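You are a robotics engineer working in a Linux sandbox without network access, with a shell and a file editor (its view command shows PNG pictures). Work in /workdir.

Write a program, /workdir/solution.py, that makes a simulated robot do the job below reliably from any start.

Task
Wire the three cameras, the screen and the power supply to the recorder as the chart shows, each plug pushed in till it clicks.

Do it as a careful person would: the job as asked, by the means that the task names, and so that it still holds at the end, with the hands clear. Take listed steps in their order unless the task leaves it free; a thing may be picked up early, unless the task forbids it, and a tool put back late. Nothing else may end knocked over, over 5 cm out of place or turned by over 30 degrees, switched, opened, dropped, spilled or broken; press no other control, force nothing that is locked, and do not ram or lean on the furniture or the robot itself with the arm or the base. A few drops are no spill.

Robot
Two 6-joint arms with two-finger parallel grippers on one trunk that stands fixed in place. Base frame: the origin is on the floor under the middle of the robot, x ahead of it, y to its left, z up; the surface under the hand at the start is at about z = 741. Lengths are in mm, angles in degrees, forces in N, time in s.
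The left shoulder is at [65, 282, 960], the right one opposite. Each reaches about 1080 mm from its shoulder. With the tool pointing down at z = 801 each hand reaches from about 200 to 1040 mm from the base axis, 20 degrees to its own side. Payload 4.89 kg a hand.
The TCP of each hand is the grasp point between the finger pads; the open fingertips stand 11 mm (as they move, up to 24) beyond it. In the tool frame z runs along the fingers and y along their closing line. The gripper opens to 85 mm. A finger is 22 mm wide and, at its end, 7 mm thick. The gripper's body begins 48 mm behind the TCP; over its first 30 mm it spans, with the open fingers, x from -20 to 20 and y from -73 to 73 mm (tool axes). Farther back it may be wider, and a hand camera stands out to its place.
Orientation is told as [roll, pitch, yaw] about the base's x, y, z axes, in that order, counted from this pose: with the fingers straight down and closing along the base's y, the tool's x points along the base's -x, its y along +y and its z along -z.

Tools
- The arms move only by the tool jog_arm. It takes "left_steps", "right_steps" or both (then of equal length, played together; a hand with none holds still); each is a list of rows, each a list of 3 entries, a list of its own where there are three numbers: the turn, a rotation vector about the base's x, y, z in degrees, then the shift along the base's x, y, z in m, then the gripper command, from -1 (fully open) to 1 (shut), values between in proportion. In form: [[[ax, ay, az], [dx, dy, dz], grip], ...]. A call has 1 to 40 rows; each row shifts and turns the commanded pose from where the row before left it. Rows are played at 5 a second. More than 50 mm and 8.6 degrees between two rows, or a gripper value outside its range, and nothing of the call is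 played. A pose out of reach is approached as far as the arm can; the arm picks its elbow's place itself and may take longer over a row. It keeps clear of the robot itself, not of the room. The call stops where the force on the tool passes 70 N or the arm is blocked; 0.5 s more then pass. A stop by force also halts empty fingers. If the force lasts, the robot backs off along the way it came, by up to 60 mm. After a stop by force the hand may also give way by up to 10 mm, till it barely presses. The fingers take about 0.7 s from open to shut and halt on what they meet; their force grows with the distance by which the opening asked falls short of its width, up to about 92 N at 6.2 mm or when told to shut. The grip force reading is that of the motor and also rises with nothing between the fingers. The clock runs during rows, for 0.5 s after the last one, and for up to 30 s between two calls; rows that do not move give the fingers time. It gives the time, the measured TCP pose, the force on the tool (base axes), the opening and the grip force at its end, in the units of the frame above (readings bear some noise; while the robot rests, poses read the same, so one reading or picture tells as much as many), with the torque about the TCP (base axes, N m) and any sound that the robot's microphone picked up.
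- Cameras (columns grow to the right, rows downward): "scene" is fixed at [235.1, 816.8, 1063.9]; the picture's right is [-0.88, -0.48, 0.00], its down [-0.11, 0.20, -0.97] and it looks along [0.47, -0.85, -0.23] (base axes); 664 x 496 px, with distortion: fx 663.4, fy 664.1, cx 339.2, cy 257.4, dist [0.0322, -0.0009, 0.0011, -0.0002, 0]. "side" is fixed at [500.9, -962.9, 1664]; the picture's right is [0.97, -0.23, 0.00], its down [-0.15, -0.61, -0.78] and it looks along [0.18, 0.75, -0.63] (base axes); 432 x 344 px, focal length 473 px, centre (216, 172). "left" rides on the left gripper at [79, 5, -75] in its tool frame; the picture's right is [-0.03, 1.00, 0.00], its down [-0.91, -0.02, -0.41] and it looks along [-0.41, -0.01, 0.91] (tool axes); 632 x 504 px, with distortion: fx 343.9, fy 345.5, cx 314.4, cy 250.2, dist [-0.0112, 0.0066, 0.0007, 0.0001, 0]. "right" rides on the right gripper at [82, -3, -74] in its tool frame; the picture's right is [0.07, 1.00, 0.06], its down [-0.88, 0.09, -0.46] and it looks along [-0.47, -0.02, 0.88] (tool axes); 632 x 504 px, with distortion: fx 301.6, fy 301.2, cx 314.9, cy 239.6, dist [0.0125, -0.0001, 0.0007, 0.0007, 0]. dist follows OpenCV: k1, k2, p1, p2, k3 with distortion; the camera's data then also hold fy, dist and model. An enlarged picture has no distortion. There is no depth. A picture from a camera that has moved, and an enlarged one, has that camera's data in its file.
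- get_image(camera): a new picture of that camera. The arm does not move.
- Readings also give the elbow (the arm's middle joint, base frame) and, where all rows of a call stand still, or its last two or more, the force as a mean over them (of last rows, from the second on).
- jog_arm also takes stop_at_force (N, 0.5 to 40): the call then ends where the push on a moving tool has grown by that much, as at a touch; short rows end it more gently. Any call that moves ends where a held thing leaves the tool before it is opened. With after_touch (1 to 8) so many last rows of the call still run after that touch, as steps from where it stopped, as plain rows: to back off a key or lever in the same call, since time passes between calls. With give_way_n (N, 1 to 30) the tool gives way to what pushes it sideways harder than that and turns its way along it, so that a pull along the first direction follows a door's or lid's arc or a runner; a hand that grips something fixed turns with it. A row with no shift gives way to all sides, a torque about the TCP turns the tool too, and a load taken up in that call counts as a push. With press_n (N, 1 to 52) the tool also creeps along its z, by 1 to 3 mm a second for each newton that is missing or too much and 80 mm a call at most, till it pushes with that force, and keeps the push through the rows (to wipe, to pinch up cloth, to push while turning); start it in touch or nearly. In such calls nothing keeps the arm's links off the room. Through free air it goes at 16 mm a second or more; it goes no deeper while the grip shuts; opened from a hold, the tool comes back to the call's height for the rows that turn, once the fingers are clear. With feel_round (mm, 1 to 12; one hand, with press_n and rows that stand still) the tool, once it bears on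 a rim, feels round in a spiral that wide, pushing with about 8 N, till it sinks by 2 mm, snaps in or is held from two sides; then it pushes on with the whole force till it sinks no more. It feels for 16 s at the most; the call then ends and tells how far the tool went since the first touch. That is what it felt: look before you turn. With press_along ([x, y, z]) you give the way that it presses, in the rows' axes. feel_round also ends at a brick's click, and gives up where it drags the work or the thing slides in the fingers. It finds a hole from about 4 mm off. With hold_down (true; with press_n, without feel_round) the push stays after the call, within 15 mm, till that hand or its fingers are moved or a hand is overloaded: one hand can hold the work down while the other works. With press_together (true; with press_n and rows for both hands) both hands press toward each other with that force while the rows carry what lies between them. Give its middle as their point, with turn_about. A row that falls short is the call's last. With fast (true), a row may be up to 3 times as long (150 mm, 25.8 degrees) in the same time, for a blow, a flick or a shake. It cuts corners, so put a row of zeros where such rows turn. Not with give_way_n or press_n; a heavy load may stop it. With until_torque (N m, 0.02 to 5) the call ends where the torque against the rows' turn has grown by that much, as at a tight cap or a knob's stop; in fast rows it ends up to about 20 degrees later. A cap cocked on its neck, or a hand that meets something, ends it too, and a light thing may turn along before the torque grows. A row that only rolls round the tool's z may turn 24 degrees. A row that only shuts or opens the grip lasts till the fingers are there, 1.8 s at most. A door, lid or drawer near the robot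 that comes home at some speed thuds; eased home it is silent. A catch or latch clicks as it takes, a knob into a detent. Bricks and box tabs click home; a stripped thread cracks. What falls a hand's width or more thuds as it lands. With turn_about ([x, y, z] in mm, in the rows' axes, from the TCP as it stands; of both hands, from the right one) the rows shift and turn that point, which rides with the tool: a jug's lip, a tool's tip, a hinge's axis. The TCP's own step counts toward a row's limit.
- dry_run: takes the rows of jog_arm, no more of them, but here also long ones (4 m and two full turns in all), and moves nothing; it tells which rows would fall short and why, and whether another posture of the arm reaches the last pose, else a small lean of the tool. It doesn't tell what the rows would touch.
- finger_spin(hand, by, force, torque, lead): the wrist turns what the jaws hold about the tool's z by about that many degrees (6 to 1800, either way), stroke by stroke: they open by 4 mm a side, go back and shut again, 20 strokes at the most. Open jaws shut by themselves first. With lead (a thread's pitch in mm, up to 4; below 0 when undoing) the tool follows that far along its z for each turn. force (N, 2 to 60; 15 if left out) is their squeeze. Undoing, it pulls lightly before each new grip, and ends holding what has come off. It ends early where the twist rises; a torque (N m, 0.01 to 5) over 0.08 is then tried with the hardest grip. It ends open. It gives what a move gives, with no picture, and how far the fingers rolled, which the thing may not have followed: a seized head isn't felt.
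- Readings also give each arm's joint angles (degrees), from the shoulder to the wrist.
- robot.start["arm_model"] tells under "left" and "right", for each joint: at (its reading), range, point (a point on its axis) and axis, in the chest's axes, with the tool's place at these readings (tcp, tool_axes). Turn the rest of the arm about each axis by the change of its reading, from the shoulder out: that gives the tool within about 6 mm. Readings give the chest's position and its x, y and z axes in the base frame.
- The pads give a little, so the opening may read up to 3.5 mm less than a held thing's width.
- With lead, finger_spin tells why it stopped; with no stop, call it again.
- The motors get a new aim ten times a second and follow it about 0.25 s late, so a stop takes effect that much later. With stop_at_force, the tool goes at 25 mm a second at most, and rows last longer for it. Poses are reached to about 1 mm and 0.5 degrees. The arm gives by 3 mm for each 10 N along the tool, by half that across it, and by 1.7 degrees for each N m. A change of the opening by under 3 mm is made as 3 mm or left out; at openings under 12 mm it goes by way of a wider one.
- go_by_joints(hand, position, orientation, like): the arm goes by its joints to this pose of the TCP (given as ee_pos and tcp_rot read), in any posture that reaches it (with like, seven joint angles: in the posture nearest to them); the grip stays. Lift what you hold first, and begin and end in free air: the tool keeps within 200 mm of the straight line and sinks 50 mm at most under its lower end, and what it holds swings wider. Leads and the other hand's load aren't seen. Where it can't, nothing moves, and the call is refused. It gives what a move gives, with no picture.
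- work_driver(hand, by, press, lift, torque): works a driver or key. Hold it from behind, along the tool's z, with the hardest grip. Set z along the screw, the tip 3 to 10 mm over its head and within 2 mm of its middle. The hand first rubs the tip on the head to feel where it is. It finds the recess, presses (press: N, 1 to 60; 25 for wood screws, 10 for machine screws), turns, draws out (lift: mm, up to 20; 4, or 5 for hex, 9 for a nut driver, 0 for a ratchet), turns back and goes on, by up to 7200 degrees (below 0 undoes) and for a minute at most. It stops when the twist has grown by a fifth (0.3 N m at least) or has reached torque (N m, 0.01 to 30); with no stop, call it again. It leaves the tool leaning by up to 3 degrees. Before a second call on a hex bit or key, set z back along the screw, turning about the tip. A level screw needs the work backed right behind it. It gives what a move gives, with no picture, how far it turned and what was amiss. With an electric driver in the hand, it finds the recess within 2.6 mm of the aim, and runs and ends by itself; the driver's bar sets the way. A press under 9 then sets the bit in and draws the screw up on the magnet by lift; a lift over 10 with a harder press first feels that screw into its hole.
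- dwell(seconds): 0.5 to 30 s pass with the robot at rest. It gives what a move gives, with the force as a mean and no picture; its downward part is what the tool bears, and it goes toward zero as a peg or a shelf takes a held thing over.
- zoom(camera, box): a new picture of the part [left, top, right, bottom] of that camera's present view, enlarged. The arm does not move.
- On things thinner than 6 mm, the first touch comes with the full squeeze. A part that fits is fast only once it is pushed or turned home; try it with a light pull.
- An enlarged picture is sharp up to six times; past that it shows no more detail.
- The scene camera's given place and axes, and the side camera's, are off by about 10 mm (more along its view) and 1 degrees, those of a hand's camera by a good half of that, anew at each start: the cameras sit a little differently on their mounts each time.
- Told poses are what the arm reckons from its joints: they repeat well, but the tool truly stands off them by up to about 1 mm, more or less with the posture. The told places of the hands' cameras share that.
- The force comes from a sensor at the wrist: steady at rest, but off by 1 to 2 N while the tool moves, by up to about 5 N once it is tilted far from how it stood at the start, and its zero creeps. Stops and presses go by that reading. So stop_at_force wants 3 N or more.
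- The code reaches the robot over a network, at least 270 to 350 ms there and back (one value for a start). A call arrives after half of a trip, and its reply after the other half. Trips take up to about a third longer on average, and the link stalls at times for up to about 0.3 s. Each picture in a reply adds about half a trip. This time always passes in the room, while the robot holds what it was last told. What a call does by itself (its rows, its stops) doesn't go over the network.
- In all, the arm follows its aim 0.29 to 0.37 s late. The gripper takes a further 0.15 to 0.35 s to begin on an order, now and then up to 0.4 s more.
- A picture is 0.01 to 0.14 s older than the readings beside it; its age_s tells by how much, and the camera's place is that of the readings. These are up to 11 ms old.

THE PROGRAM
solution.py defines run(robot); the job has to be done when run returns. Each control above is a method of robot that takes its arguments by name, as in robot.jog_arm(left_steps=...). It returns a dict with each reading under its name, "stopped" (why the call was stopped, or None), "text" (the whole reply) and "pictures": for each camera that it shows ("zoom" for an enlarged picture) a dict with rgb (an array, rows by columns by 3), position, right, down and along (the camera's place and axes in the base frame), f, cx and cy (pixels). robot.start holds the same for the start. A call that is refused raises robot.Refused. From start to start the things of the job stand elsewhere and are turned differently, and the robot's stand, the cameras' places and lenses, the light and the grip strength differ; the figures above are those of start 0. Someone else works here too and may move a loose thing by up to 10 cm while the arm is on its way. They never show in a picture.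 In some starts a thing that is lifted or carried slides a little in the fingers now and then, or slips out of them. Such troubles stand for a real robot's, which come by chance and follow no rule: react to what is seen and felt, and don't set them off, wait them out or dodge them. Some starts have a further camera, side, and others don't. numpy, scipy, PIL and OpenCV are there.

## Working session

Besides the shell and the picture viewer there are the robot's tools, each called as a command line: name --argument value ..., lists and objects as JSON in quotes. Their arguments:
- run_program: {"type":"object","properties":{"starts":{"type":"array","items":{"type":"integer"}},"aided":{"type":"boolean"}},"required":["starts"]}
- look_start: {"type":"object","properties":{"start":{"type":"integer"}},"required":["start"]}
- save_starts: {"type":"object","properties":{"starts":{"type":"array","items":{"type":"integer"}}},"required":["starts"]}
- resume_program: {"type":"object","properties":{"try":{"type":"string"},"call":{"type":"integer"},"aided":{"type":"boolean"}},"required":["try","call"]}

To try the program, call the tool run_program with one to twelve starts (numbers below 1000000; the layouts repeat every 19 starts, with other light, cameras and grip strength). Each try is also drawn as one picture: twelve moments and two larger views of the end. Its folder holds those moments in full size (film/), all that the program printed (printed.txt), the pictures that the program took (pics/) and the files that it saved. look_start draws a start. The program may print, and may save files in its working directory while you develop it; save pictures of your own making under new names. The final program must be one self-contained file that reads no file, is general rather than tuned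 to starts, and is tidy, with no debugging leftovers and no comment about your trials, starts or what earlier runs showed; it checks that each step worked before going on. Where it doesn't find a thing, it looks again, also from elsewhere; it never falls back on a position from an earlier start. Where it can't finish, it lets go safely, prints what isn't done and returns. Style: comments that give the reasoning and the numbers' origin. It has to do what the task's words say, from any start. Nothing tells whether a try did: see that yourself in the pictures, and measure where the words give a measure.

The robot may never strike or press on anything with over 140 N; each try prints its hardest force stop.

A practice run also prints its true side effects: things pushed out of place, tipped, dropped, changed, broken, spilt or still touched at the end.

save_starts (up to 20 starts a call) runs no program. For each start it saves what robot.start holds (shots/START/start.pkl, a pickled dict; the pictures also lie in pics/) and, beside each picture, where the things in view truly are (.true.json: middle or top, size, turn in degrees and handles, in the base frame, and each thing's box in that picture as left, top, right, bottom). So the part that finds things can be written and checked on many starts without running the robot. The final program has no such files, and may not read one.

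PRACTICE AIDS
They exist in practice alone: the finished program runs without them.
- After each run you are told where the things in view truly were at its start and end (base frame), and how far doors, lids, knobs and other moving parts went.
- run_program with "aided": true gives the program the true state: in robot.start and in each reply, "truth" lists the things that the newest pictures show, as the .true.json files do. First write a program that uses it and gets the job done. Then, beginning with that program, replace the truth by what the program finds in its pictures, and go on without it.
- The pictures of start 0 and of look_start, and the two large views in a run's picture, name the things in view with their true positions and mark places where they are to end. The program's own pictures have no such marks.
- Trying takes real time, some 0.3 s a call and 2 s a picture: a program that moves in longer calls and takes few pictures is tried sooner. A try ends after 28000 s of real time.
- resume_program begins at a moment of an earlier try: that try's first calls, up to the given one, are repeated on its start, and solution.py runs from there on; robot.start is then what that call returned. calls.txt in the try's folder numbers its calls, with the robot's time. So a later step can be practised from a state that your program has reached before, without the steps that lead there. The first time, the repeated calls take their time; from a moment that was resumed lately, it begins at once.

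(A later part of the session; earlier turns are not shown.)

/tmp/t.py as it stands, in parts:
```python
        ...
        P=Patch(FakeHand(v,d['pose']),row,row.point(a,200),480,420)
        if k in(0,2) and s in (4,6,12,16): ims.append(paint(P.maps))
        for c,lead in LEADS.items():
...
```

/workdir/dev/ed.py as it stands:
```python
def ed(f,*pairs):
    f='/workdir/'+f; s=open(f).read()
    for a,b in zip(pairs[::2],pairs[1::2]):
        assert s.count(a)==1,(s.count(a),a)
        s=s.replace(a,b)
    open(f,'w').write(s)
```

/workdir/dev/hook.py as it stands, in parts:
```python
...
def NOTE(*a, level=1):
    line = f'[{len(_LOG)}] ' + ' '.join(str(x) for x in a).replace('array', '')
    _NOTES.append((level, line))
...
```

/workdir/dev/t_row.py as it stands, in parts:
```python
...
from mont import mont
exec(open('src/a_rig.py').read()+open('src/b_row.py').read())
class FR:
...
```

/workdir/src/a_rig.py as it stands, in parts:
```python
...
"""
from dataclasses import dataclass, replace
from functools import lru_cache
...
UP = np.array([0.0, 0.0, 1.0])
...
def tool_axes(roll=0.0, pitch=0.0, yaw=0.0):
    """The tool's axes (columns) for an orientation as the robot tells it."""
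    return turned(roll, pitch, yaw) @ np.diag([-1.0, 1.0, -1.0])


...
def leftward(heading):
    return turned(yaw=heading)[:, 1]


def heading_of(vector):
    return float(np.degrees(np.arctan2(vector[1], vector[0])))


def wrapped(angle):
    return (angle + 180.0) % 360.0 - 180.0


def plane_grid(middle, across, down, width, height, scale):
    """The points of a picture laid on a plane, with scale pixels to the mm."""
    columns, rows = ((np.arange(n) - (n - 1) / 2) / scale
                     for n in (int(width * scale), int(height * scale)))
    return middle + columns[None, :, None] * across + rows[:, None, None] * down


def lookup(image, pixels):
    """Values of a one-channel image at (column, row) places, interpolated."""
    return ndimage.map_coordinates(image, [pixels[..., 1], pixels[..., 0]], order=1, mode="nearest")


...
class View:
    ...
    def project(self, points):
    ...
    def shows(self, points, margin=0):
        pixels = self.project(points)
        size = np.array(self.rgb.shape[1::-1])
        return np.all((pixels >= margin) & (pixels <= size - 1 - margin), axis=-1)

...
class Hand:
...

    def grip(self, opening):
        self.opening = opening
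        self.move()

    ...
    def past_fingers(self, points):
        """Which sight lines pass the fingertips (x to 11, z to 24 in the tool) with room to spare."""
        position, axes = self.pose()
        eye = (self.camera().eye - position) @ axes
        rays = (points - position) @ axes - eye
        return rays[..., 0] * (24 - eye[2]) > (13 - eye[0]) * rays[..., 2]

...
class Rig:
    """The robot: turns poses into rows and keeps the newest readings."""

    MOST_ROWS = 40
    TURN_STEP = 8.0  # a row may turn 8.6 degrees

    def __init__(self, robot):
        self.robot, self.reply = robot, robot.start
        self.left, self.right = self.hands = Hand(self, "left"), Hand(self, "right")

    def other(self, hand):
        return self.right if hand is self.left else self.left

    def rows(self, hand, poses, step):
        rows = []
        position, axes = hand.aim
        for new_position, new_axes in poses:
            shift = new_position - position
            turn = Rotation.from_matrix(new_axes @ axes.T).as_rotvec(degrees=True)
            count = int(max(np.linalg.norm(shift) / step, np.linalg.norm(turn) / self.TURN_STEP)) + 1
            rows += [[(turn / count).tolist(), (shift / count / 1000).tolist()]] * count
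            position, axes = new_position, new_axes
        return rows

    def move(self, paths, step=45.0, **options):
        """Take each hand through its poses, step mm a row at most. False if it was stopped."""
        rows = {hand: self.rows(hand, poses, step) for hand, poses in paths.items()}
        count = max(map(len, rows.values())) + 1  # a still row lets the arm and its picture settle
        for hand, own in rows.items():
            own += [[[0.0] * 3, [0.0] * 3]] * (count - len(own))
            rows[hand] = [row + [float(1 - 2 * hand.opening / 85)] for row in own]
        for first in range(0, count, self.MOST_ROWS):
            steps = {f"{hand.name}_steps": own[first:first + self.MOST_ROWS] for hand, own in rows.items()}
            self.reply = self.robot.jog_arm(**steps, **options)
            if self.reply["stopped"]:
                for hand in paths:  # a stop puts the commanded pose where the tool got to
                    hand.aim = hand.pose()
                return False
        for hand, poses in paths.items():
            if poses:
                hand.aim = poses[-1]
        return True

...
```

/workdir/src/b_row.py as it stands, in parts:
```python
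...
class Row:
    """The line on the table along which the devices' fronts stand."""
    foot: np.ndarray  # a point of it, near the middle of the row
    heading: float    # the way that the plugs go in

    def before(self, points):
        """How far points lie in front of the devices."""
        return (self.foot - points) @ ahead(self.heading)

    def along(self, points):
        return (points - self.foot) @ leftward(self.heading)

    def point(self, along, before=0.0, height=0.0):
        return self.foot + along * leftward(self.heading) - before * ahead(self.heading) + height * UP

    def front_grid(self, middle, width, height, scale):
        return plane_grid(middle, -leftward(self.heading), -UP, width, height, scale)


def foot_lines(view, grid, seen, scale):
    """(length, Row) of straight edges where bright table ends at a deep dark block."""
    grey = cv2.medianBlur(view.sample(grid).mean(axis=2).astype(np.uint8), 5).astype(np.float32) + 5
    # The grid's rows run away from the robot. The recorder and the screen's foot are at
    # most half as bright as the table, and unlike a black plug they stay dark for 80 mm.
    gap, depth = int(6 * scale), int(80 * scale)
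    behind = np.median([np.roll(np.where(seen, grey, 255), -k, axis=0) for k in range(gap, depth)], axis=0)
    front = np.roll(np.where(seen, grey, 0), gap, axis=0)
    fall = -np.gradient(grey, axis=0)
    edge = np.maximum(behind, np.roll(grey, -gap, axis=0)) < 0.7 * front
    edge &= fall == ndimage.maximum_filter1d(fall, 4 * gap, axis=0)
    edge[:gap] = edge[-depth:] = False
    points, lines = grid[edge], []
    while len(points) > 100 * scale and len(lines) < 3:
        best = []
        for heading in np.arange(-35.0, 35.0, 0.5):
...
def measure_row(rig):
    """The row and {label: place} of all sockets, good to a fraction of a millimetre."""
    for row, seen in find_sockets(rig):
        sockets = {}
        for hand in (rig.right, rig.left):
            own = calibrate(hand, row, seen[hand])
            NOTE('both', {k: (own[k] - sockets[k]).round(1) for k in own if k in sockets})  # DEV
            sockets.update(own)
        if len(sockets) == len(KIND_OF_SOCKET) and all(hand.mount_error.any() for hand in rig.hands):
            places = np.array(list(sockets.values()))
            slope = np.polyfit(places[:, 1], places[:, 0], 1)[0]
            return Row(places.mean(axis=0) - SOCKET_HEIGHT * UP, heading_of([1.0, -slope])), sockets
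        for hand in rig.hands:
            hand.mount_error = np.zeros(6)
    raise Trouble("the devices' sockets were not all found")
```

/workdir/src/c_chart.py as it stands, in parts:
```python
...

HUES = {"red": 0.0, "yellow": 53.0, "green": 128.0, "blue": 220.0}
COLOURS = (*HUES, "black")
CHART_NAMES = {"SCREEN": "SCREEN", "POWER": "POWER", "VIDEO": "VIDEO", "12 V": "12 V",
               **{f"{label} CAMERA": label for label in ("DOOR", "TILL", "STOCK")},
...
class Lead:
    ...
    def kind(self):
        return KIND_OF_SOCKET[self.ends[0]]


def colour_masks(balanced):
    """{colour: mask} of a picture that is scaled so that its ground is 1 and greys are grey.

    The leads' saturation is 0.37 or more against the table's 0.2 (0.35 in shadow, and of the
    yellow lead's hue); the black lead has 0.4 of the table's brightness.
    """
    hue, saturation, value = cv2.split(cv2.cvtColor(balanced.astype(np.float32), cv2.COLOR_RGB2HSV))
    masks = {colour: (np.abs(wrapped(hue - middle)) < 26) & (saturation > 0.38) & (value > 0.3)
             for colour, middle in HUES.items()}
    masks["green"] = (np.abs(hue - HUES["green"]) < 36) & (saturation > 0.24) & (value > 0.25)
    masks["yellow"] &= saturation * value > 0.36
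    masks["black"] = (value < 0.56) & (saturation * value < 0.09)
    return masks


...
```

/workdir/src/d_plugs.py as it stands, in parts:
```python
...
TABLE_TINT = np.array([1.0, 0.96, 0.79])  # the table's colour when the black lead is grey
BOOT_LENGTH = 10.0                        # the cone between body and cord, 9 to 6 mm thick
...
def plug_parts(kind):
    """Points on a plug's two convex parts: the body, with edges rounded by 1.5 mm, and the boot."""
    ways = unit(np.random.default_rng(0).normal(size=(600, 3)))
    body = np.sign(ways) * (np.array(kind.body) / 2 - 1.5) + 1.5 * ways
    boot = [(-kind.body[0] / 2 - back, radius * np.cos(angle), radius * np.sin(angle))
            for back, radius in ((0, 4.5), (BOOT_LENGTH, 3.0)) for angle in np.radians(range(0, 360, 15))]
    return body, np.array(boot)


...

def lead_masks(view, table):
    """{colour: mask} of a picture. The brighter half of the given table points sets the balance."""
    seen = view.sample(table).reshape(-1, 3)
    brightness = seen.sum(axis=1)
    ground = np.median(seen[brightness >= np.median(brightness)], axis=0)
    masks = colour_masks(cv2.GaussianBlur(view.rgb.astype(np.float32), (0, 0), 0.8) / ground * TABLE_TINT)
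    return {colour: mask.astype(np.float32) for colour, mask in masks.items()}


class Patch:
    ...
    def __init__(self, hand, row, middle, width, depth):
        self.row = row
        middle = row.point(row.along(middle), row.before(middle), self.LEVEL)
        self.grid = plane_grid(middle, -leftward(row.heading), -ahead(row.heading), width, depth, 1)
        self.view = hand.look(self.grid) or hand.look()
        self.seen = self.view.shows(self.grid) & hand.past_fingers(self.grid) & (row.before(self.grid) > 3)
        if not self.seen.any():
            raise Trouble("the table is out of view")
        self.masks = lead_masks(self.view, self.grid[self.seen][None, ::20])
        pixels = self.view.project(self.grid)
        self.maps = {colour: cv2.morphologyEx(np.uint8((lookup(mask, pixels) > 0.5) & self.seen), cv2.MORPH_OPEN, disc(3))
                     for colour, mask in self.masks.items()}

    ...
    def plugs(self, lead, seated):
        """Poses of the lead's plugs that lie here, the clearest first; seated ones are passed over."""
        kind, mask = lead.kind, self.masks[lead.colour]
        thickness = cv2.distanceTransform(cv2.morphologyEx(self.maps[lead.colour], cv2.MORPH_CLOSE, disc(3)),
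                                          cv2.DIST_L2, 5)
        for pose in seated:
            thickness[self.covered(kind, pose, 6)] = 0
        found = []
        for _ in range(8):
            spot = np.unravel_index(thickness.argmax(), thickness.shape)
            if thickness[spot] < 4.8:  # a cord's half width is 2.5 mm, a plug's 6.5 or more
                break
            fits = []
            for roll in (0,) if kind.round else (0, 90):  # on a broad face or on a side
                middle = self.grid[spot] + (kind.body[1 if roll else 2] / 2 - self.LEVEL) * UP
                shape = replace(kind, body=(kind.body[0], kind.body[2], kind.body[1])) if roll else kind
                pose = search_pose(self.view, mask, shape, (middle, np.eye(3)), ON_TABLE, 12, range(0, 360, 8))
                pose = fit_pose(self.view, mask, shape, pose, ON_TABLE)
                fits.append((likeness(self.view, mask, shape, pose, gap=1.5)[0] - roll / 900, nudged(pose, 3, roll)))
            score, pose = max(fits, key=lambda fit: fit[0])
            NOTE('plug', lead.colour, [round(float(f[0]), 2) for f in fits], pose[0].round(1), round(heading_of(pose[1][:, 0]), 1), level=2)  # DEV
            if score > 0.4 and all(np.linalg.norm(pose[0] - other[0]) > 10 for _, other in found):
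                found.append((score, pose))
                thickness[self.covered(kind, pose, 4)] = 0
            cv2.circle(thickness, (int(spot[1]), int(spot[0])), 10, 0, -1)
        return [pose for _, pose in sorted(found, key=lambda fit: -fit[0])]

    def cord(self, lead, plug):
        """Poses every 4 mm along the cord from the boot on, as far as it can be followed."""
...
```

View /workdir/v/a.png

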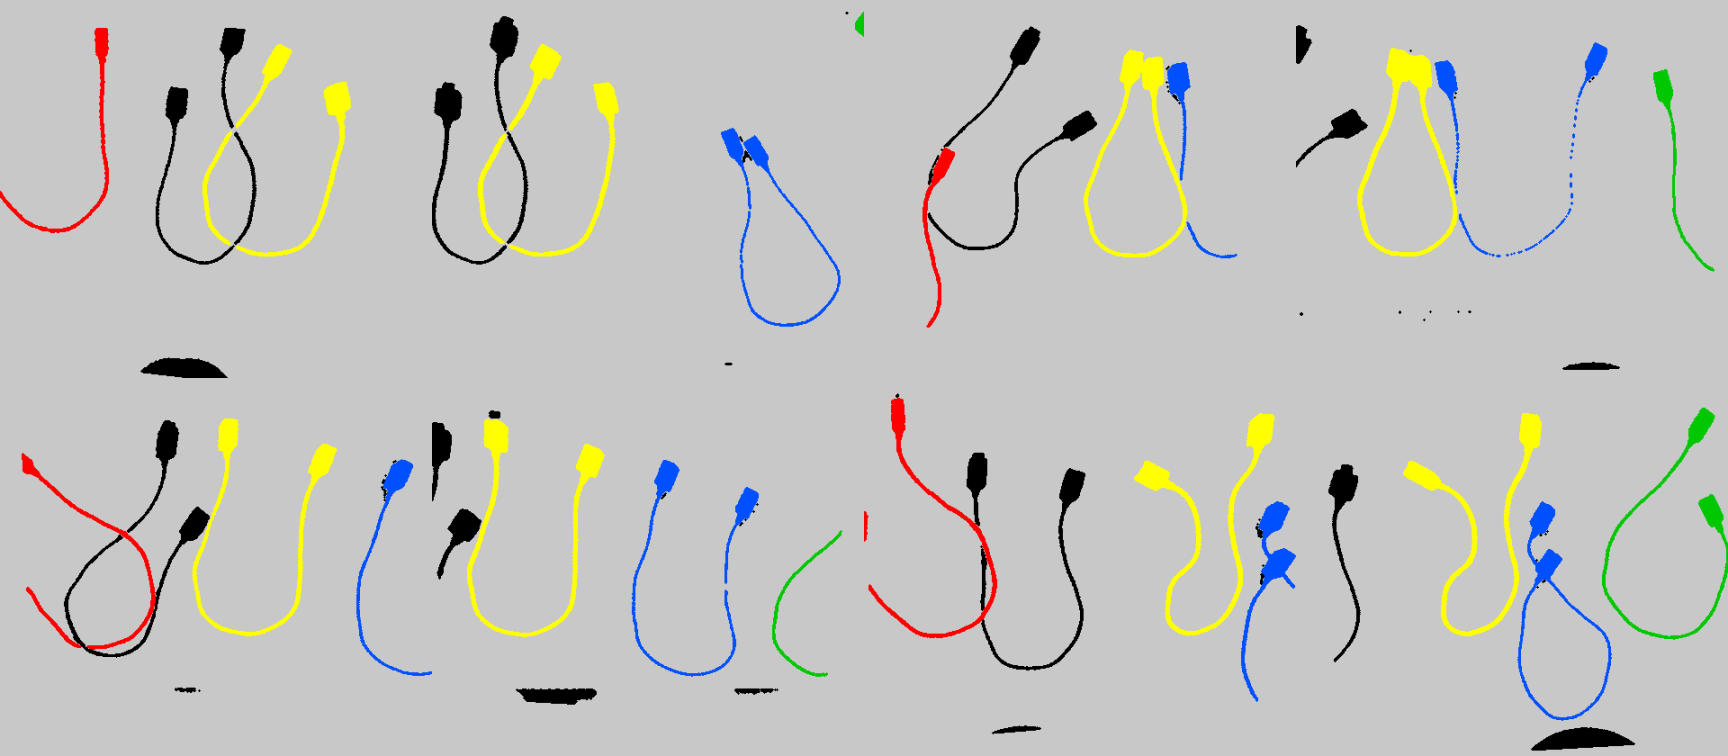

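```bash
cd /workdir && cat > /tmp/e.py <<'E'
import sys; sys.path.insert(0,'dev')
from ed import ed
ed('src/c_chart.py',
'''HUES = {"red": 0.0, "yellow": 53.0, "green": 128.0, "blue": 220.0}
COLOURS = (*HUES, "black")
''','''# For each colour: its hue, the hue's spread, and the saturation of an even mix with the table's tan.
COLOURS = {"red": (0, 22, 0.38), "yellow": (53, 22, 0.42), "green": (128, 36, 0.24), "blue": (220, 26, 0.27)}
''',
'''    The leads' saturation is 0.37 or more against the table's 0.2 (0.35 in shadow, and of the
    yellow lead's hue); the black lead has 0.4 of the table's brightness.
''','''    Shadows on the table share the yellow lead's hue but are duller; the black lead has 0.4 of
    the table's brightness and none of its tan.
''',
'''    masks = {colour: (np.abs(wrapped(hue - middle)) < 26) & (saturation > 0.38) & (value > 0.3)
             for colour, middle in HUES.items()}
    masks["green"] = (np.abs(hue - HUES["green"]) < 36) & (saturation > 0.24) & (value > 0.25)
''','''    masks = {colour: (np.abs(wrapped(hue - middle)) < spread) & (saturation > least) & (saturation * value > 0.11)
             for colour, (middle, spread, least) in COLOURS.items()}
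''')
ed('src/d_plugs.py',
'''    """Points on a plug's two convex parts: the body, with edges rounded by 1.5 mm, and the boot."""''',
'''    """Points on a plug's convex parts: the body, its edges rounded, and the boot running into the cord."""''',
'((0, 4.5), (BOOT_LENGTH, 3.0))','((0, 4.5), (BOOT_LENGTH + 5, 2.3))',
'''def lead_masks(view, table):
    """{colour: mask} of a picture. The brighter half of the given table points sets the balance."""
''','''def balance(view, table):
    """The picture scaled to the table's colour, taken from the brighter half of some of its points."""
''',
'''    masks = colour_masks(cv2.GaussianBlur(view.rgb.astype(np.float32), (0, 0), 0.8) / ground * TABLE_TINT)
    return {colour: mask.astype(np.float32) for colour, mask in masks.items()}
''','''    return cv2.GaussianBlur(view.rgb.astype(np.float32), (0, 0), 0.8) / (ground + 1) * TABLE_TINT
''',
'''        self.masks = lead_masks(self.view, self.grid[self.seen][None, ::20])
        pixels = self.view.project(self.grid)
''','''        balanced = balance(self.view, self.grid[self.seen][None, ::20])
        self.masks = {colour: np.float32(mask) for colour, mask in colour_masks(balanced).items()}
        pixels = self.view.project(self.grid)
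        shade = balanced / TABLE_TINT  # bare table is grey in this, however it is lit
        bare = shade.min(axis=2) > np.maximum(0.84 * shade.max(axis=2), 0.5)
        self.bare = lookup(np.float32(bare), pixels) * self.seen
''',
'''            fits = []
            for roll in (0,) if kind.round else (0, 90):  # on a broad face or on a side
''','''            fits = []
            # A flat plug that lies on its side looks different; a squarer one tells only in the fingers.
            for roll in (0, 90) if kind.body[1] - kind.body[2] > 4 else (0,):
''',
'''        for pose in seated:
''','''        thickness[cv2.blur(self.bare, (81, 81)) < 0.35 * cv2.blur(np.float32(self.seen), (81, 81))] = 0  # the floor
        for pose in seated:
''')
E
python /tmp/e.py; sed -i 's/if k in(0,2) and s in (4,6,12,16): ims.append(paint(P.maps))/if (s,k) in((11,2),(14,1),(12,2),(16,3)): ims+=[u8(v.sample(P.grid)),u8(paint(P.maps)+50*P.bare[...,None])]/' /tmp/t.py; python /tmp/t.py
```

```text
BAD 3 3 green [-1.18 -0.19  0.51  3.33] 0.49 1.0 [ 55. 173.] [620. 316.]
BAD 4 2 black [-1.35 -3.02  0.18 -0.28] 0.79 1.0 [ 18. 115.] [545. 406.]
BAD 4 2 green [-0.96  0.27  0.18  1.02] 0.68 1.0 [485.  31.] [ 14. 478.]
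BAD 6 1 red [ 2.43 -1.18  0.49 -0.61] 0.56 1.0 [430. 179.] [  3. 312.]
BAD 12 0 red [-0.65 -0.17  0.53  0.01] 0.55 1.0 [22. 91.] [633. 425.]
BAD 14 1 black [-301.7   325.02    3.59  -84.26] 0.69 0.0 [ 67. 352.] [586. 116.]
BAD 14 3 black [-165.07 -859.02   -0.41   90.75] 0.54 1.0 [473. 296.] [  1. 138.]
BAD 14 3 black [ 117.14 -844.97   -0.41    2.26] 0.43 1.0 [467.  14.] [101. 474.]
BAD 16 0 blue [ 0.03 -0.17 -1.72  4.17] 0.9 1.0 [454. 155.] [ 64. 325.]
BAD 16 2 black [-213.47 -299.43    4.28  139.34] 0.51 0.0 [276. 408.] [348.   8.]
BAD 16 3 black [  42.05 -783.      0.28  105.94] 0.64 1.0 [473. 299.] [ 19. 130.]
0.4767158031463623
black 30 [-0.26 -0.65  0.13 -0.06  0.85] [0.48 0.88 0.38 0.67 0.08]
yellow 32 [-0.81 -0.43  0.13  0.1   0.92] [0.75 0.88 0.38 0.85 0.06]
red 17 [-0.21 -0.66  0.05  0.12  0.96] [0.58 0.33 0.5  0.58 0.02]
blue 28 [-0.62 -0.42  0.01  0.05  0.91] [0.74 0.81 0.5  0.88 0.04]
green 24 [-0.54 -0.19  0.05  0.27  0.94] [0.46 0.56 0.39 0.58 0.02]
```

View /workdir/v/a.png

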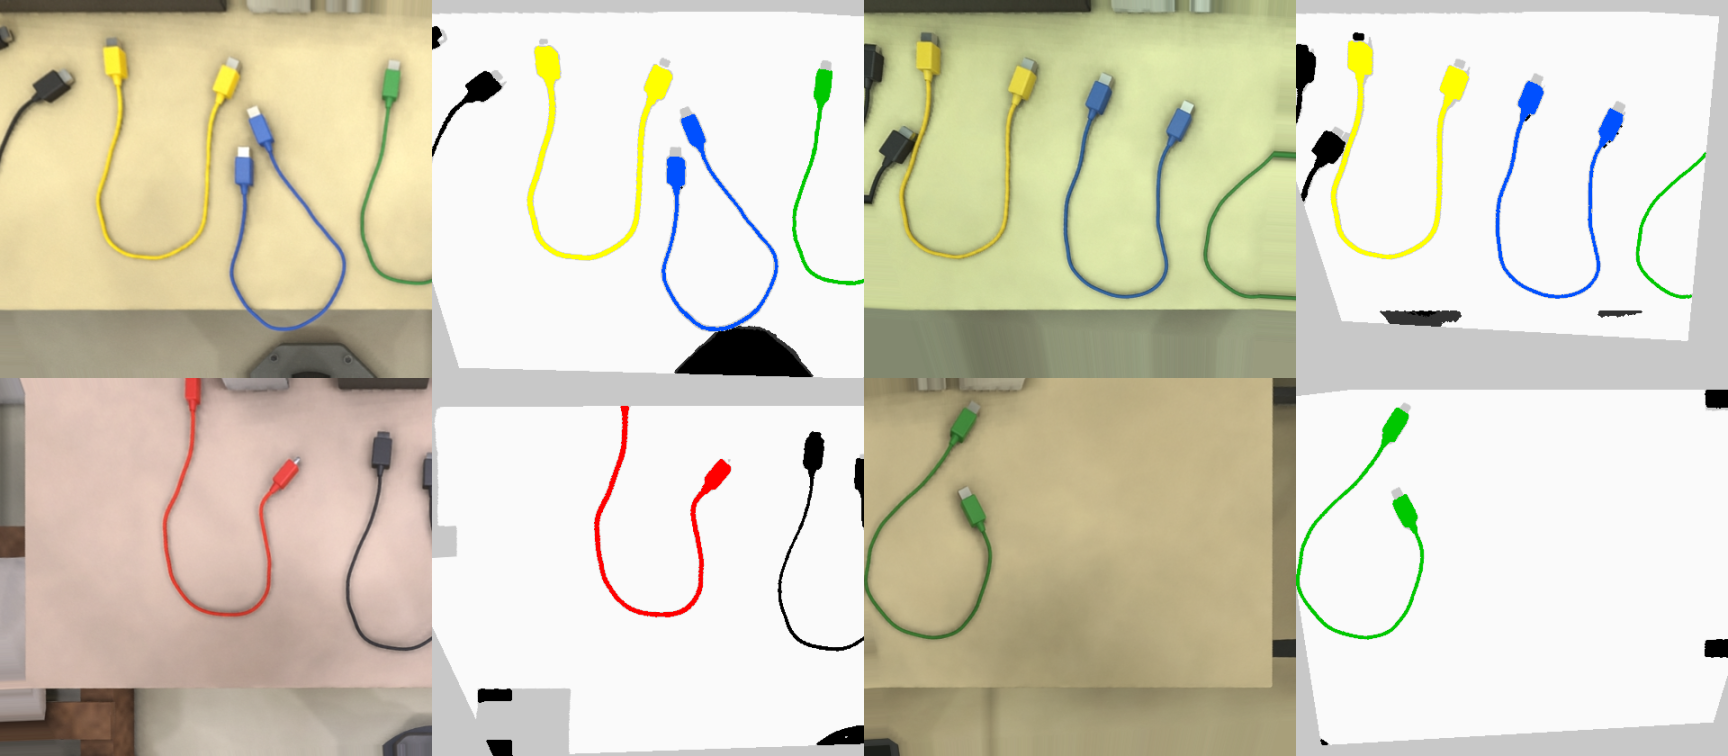

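```bash
cd /workdir && cat > /tmp/e.py <<'E'
import sys; sys.path.insert(0,'dev')
from ed import ed
ed('src/d_plugs.py',
'''        shade = balanced / TABLE_TINT  # bare table is grey in this, however it is lit
        bare = shade.min(axis=2) > np.maximum(0.84 * shade.max(axis=2), 0.5)
        self.bare = lookup(np.float32(bare), pixels) * self.seen
''','',
'''        thickness[cv2.blur(self.bare, (81, 81)) < 0.35 * cv2.blur(np.float32(self.seen), (81, 81))] = 0  # the floor
''','',
'''        self.seen = self.view.shows(self.grid) & hand.past_fingers(self.grid) & (row.before(self.grid) > 3)
''','''        self.seen = self.view.shows(self.grid) & hand.past_fingers(self.grid) & row.over_table(self.grid)
        sight = (self.view.eye - self.grid) / (self.view.eye[2] - middle[2])
        for height in (0, 35, 70):
            self.seen &= ~row.in_device(self.grid + (height - self.LEVEL) * sight)
''')
ed('src/b_row.py',
'''    heading: float    # the way that the plugs go in
''','''    heading: float    # the way that the plugs go in
    sockets: dict = None  # {label: middle of its mouth}
''',
'''        return plane_grid(middle, -leftward(self.heading), -UP, width, height, scale)
''','''        return plane_grid(middle, -leftward(self.heading), -UP, width, height, scale)

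    def over_table(self, points):
        """The strip in which leads can lie: the table ends 335 mm before the row and 640 to each side."""
        before = self.before(points)
        return (before > -50) & (before < 345) & (np.abs(self.along(points)) < 640)

    def in_device(self, points):
        """Whether points lie within 3 mm of a device.

        The cases are 72 mm tall and reach 36 to each side of a socket (the screen's foot 50);
        the cameras' heads and the screen rise to 220, from 25 mm behind the fronts on.
        """
        along, before, height = self.along(points), self.before(points), points[..., 2] - self.foot[2]
        beside = np.min([np.abs(along - self.along(place)) - (50 if label == "SCREEN" else 36)
                         for label, place in self.sockets.items()], axis=0)
        return np.where(height < 75, (beside < 3) & (before < 3), (beside < 60) & (before < -22) & (height < 223))
''',
'''    """The row and {label: place} of all sockets, good to a fraction of a millimetre."""''','''    """The row with all its sockets, good to a fraction of a millimetre."""''',
'heading_of([1.0, -slope])), sockets\n','heading_of([1.0, -slope]), sockets)\n')
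ed('src/a_rig.py',
'''        self.robot, self.reply = robot, robot.start
''','''        self.robot, self.reply = robot, robot.start
        self.clicks = 0  # how many the microphone has heard
''',
'''            if self.reply["stopped"]:
''','''            self.clicks += bool(re.search(r"^heard:.*(snap|click)", self.reply["text"], re.MULTILINE))
            if self.reply["stopped"]:
''',
'''from dataclasses import''','''import re
from dataclasses import''',
'''    def grip(self, opening):
''','''    def reaches(self, *poses):
        """Whether the arm can go through these poses from where it is."""
        rows = [row + [0.0] for row in self.rig.rows(self, poses, step=400.0, turn_step=60.0)]
        text = self.rig.robot.dry_run(**{f"{self.name}_steps": rows})["text"]
        NOTE('dry', self.name, [p[0].round() for p in poses], repr(text), level=2)  # DEV
        return "short" not in text

    def grip(self, opening):
''',
'''    TURN_STEP = 8.0  # a row may turn 8.6 degrees
''','',
'''    def rows(self, hand, poses, step):
''','''    def rows(self, hand, poses, step, turn_step=8.0):
        """Straight lines through the poses. The robot plays rows of up to 50 mm and 8.6 degrees."""
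''','self.TURN_STEP','turn_step')
E
python /tmp/e.py; cat > dev/e5.py <<'E'
def run(robot):
    rig = Rig(robot); h = rig.left
    for P,ax in (([800,200,800],tool_axes(pitch=-20)),([1100,0,800],tool_axes()),([700,200,800],tool_axes(pitch=-20,yaw=170)),([540,-150,1090],tool_axes()),([900,0,1010],tool_axes()),([100,100,800],tool_axes())):
        rows=[r+[0.0] for r in rig.rows(h,[(np.array(P,float),ax)],400,60)]
        r=robot.dry_run(left_steps=rows); print(len(rows),{k:v for k,v in r.items() if not k.startswith(('left','right','truth'))})
E
cat src/*.py dev/e5.py dev/hook.py > solution.py
```

```text
(no output)
```

run_program --starts '[0]' --aided true

```text
start 0: the program ran to its end; ended at 2 s after 6 calls; force stops 0; side effects: none; picture: runs/008_start0/film.png
truly, at the start (base frame, mm): red lead middle [601.0, 267.0, 746.0]; red plug middle [596.0, 380.0, 747.0], turned -35.0 degrees; red plug middle [752.0, 353.0, 747.0], turned -61.0 degrees; black lead middle [641.0, 250.0, 744.0]; black plug middle [777.0, 268.0, 747.0], turned -93.0 degrees; black plug middle [753.0, 176.0, 747.0], turned -114.0 degrees; yellow lead middle [634.0, 7.0, 746.0]; yellow plug middle [686.0, 117.0, 749.0], turned -39.0 degrees; yellow plug middle [779.0, 45.0, 748.0], turned -73.0 degrees; blue lead middle [671.0, -7.0, 745.0]; blue plug middle [781.0, -93.0, 748.0], turned -131.0 degrees; blue plug middle [749.0, -92.0, 748.0], turned -126.0 degrees; green lead middle [670.0, -231.0, 744.0]; green plug middle [796.0, -152.0, 748.0], turned -69.0 degrees; green plug middle [801.0, -300.0, 748.0], turned -98.0 degrees
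truly, at the end (base frame, mm): red lead middle [601.0, 267.0, 746.0]; red plug middle [596.0, 380.0, 747.0], turned -35.0 degrees; red plug middle [752.0, 353.0, 747.0], turned -61.0 degrees; black lead middle [641.0, 250.0, 744.0]; black plug middle [777.0, 268.0, 747.0], turned -93.0 degrees; black plug middle [753.0, 176.0, 747.0], turned -114.0 degrees; yellow lead middle [634.0, 7.0, 746.0]; yellow plug middle [686.0, 117.0, 749.0], turned -39.0 degrees; yellow plug middle [779.0, 45.0, 748.0], turned -73.0 degrees; blue lead middle [671.0, -7.0, 745.0]; blue plug middle [781.0, -93.0, 748.0], turned -131.0 degrees; blue plug middle [749.0, -92.0, 748.0], turned -126.0 degrees; green lead middle [670.0, -231.0, 744.0]; green plug middle [796.0, -152.0, 748.0], turned -69.0 degrees; green plug middle [801.0, -300.0, 748.0], turned -98.0 degrees
1 {'stopped': None, 'text': 'every row is in reach', 'every row is in reach': '', 'pictures': {}}
2 {'stopped': None, 'text': 'left hand would fall short: row 2 (row 2: joint 3 at its end (1 is at the shoulder); short by 261.0 mm and 0.0 degrees; no clear posture reaches the last pose from here)', 'pictures': {}}
3 {'stopped': None, 'text': 'left hand would fall short: row 3 (row 3: joint 6 at its end (1 is at the shoulder); short by 4.0 mm and 3.0 degrees; no clear posture reaches the last pose from here; it does with the tool turned by [-12.0, -9.0, 4.0] degrees about the base axes)', 'pictures': {}}
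2 {'stopped': None, 'text': 'left hand would fall short: row 2 (row 2: the arm would meet the other arm; short by 79.0 mm and 0.0 degrees; no clear posture reaches the last pose from here; it does with the tool turned by [-30.0, 0.0, 0.0] degrees about the base axes)', 'pictures': {}}
2 {'stopped': None, 'text': 'left hand would fall short: row 2 (row 2: joint 3 at its end (1 is at the shoulder); short by 82.0 mm and 0.0 degrees; no clear posture reaches the last pose from here; it does with the tool turned by [-21.0, -21.0, 0.0] degrees about the base axes)', 'pictures': {}}
2 {'stopped': None, 'text': "left hand would fall short: row 2 (row 2: the arm would meet the robot's body; short by 25.0 mm and 0.0 degrees; no clear posture reaches the last pose from here)", 'pictures': {}}
real 2 cpu 0
```

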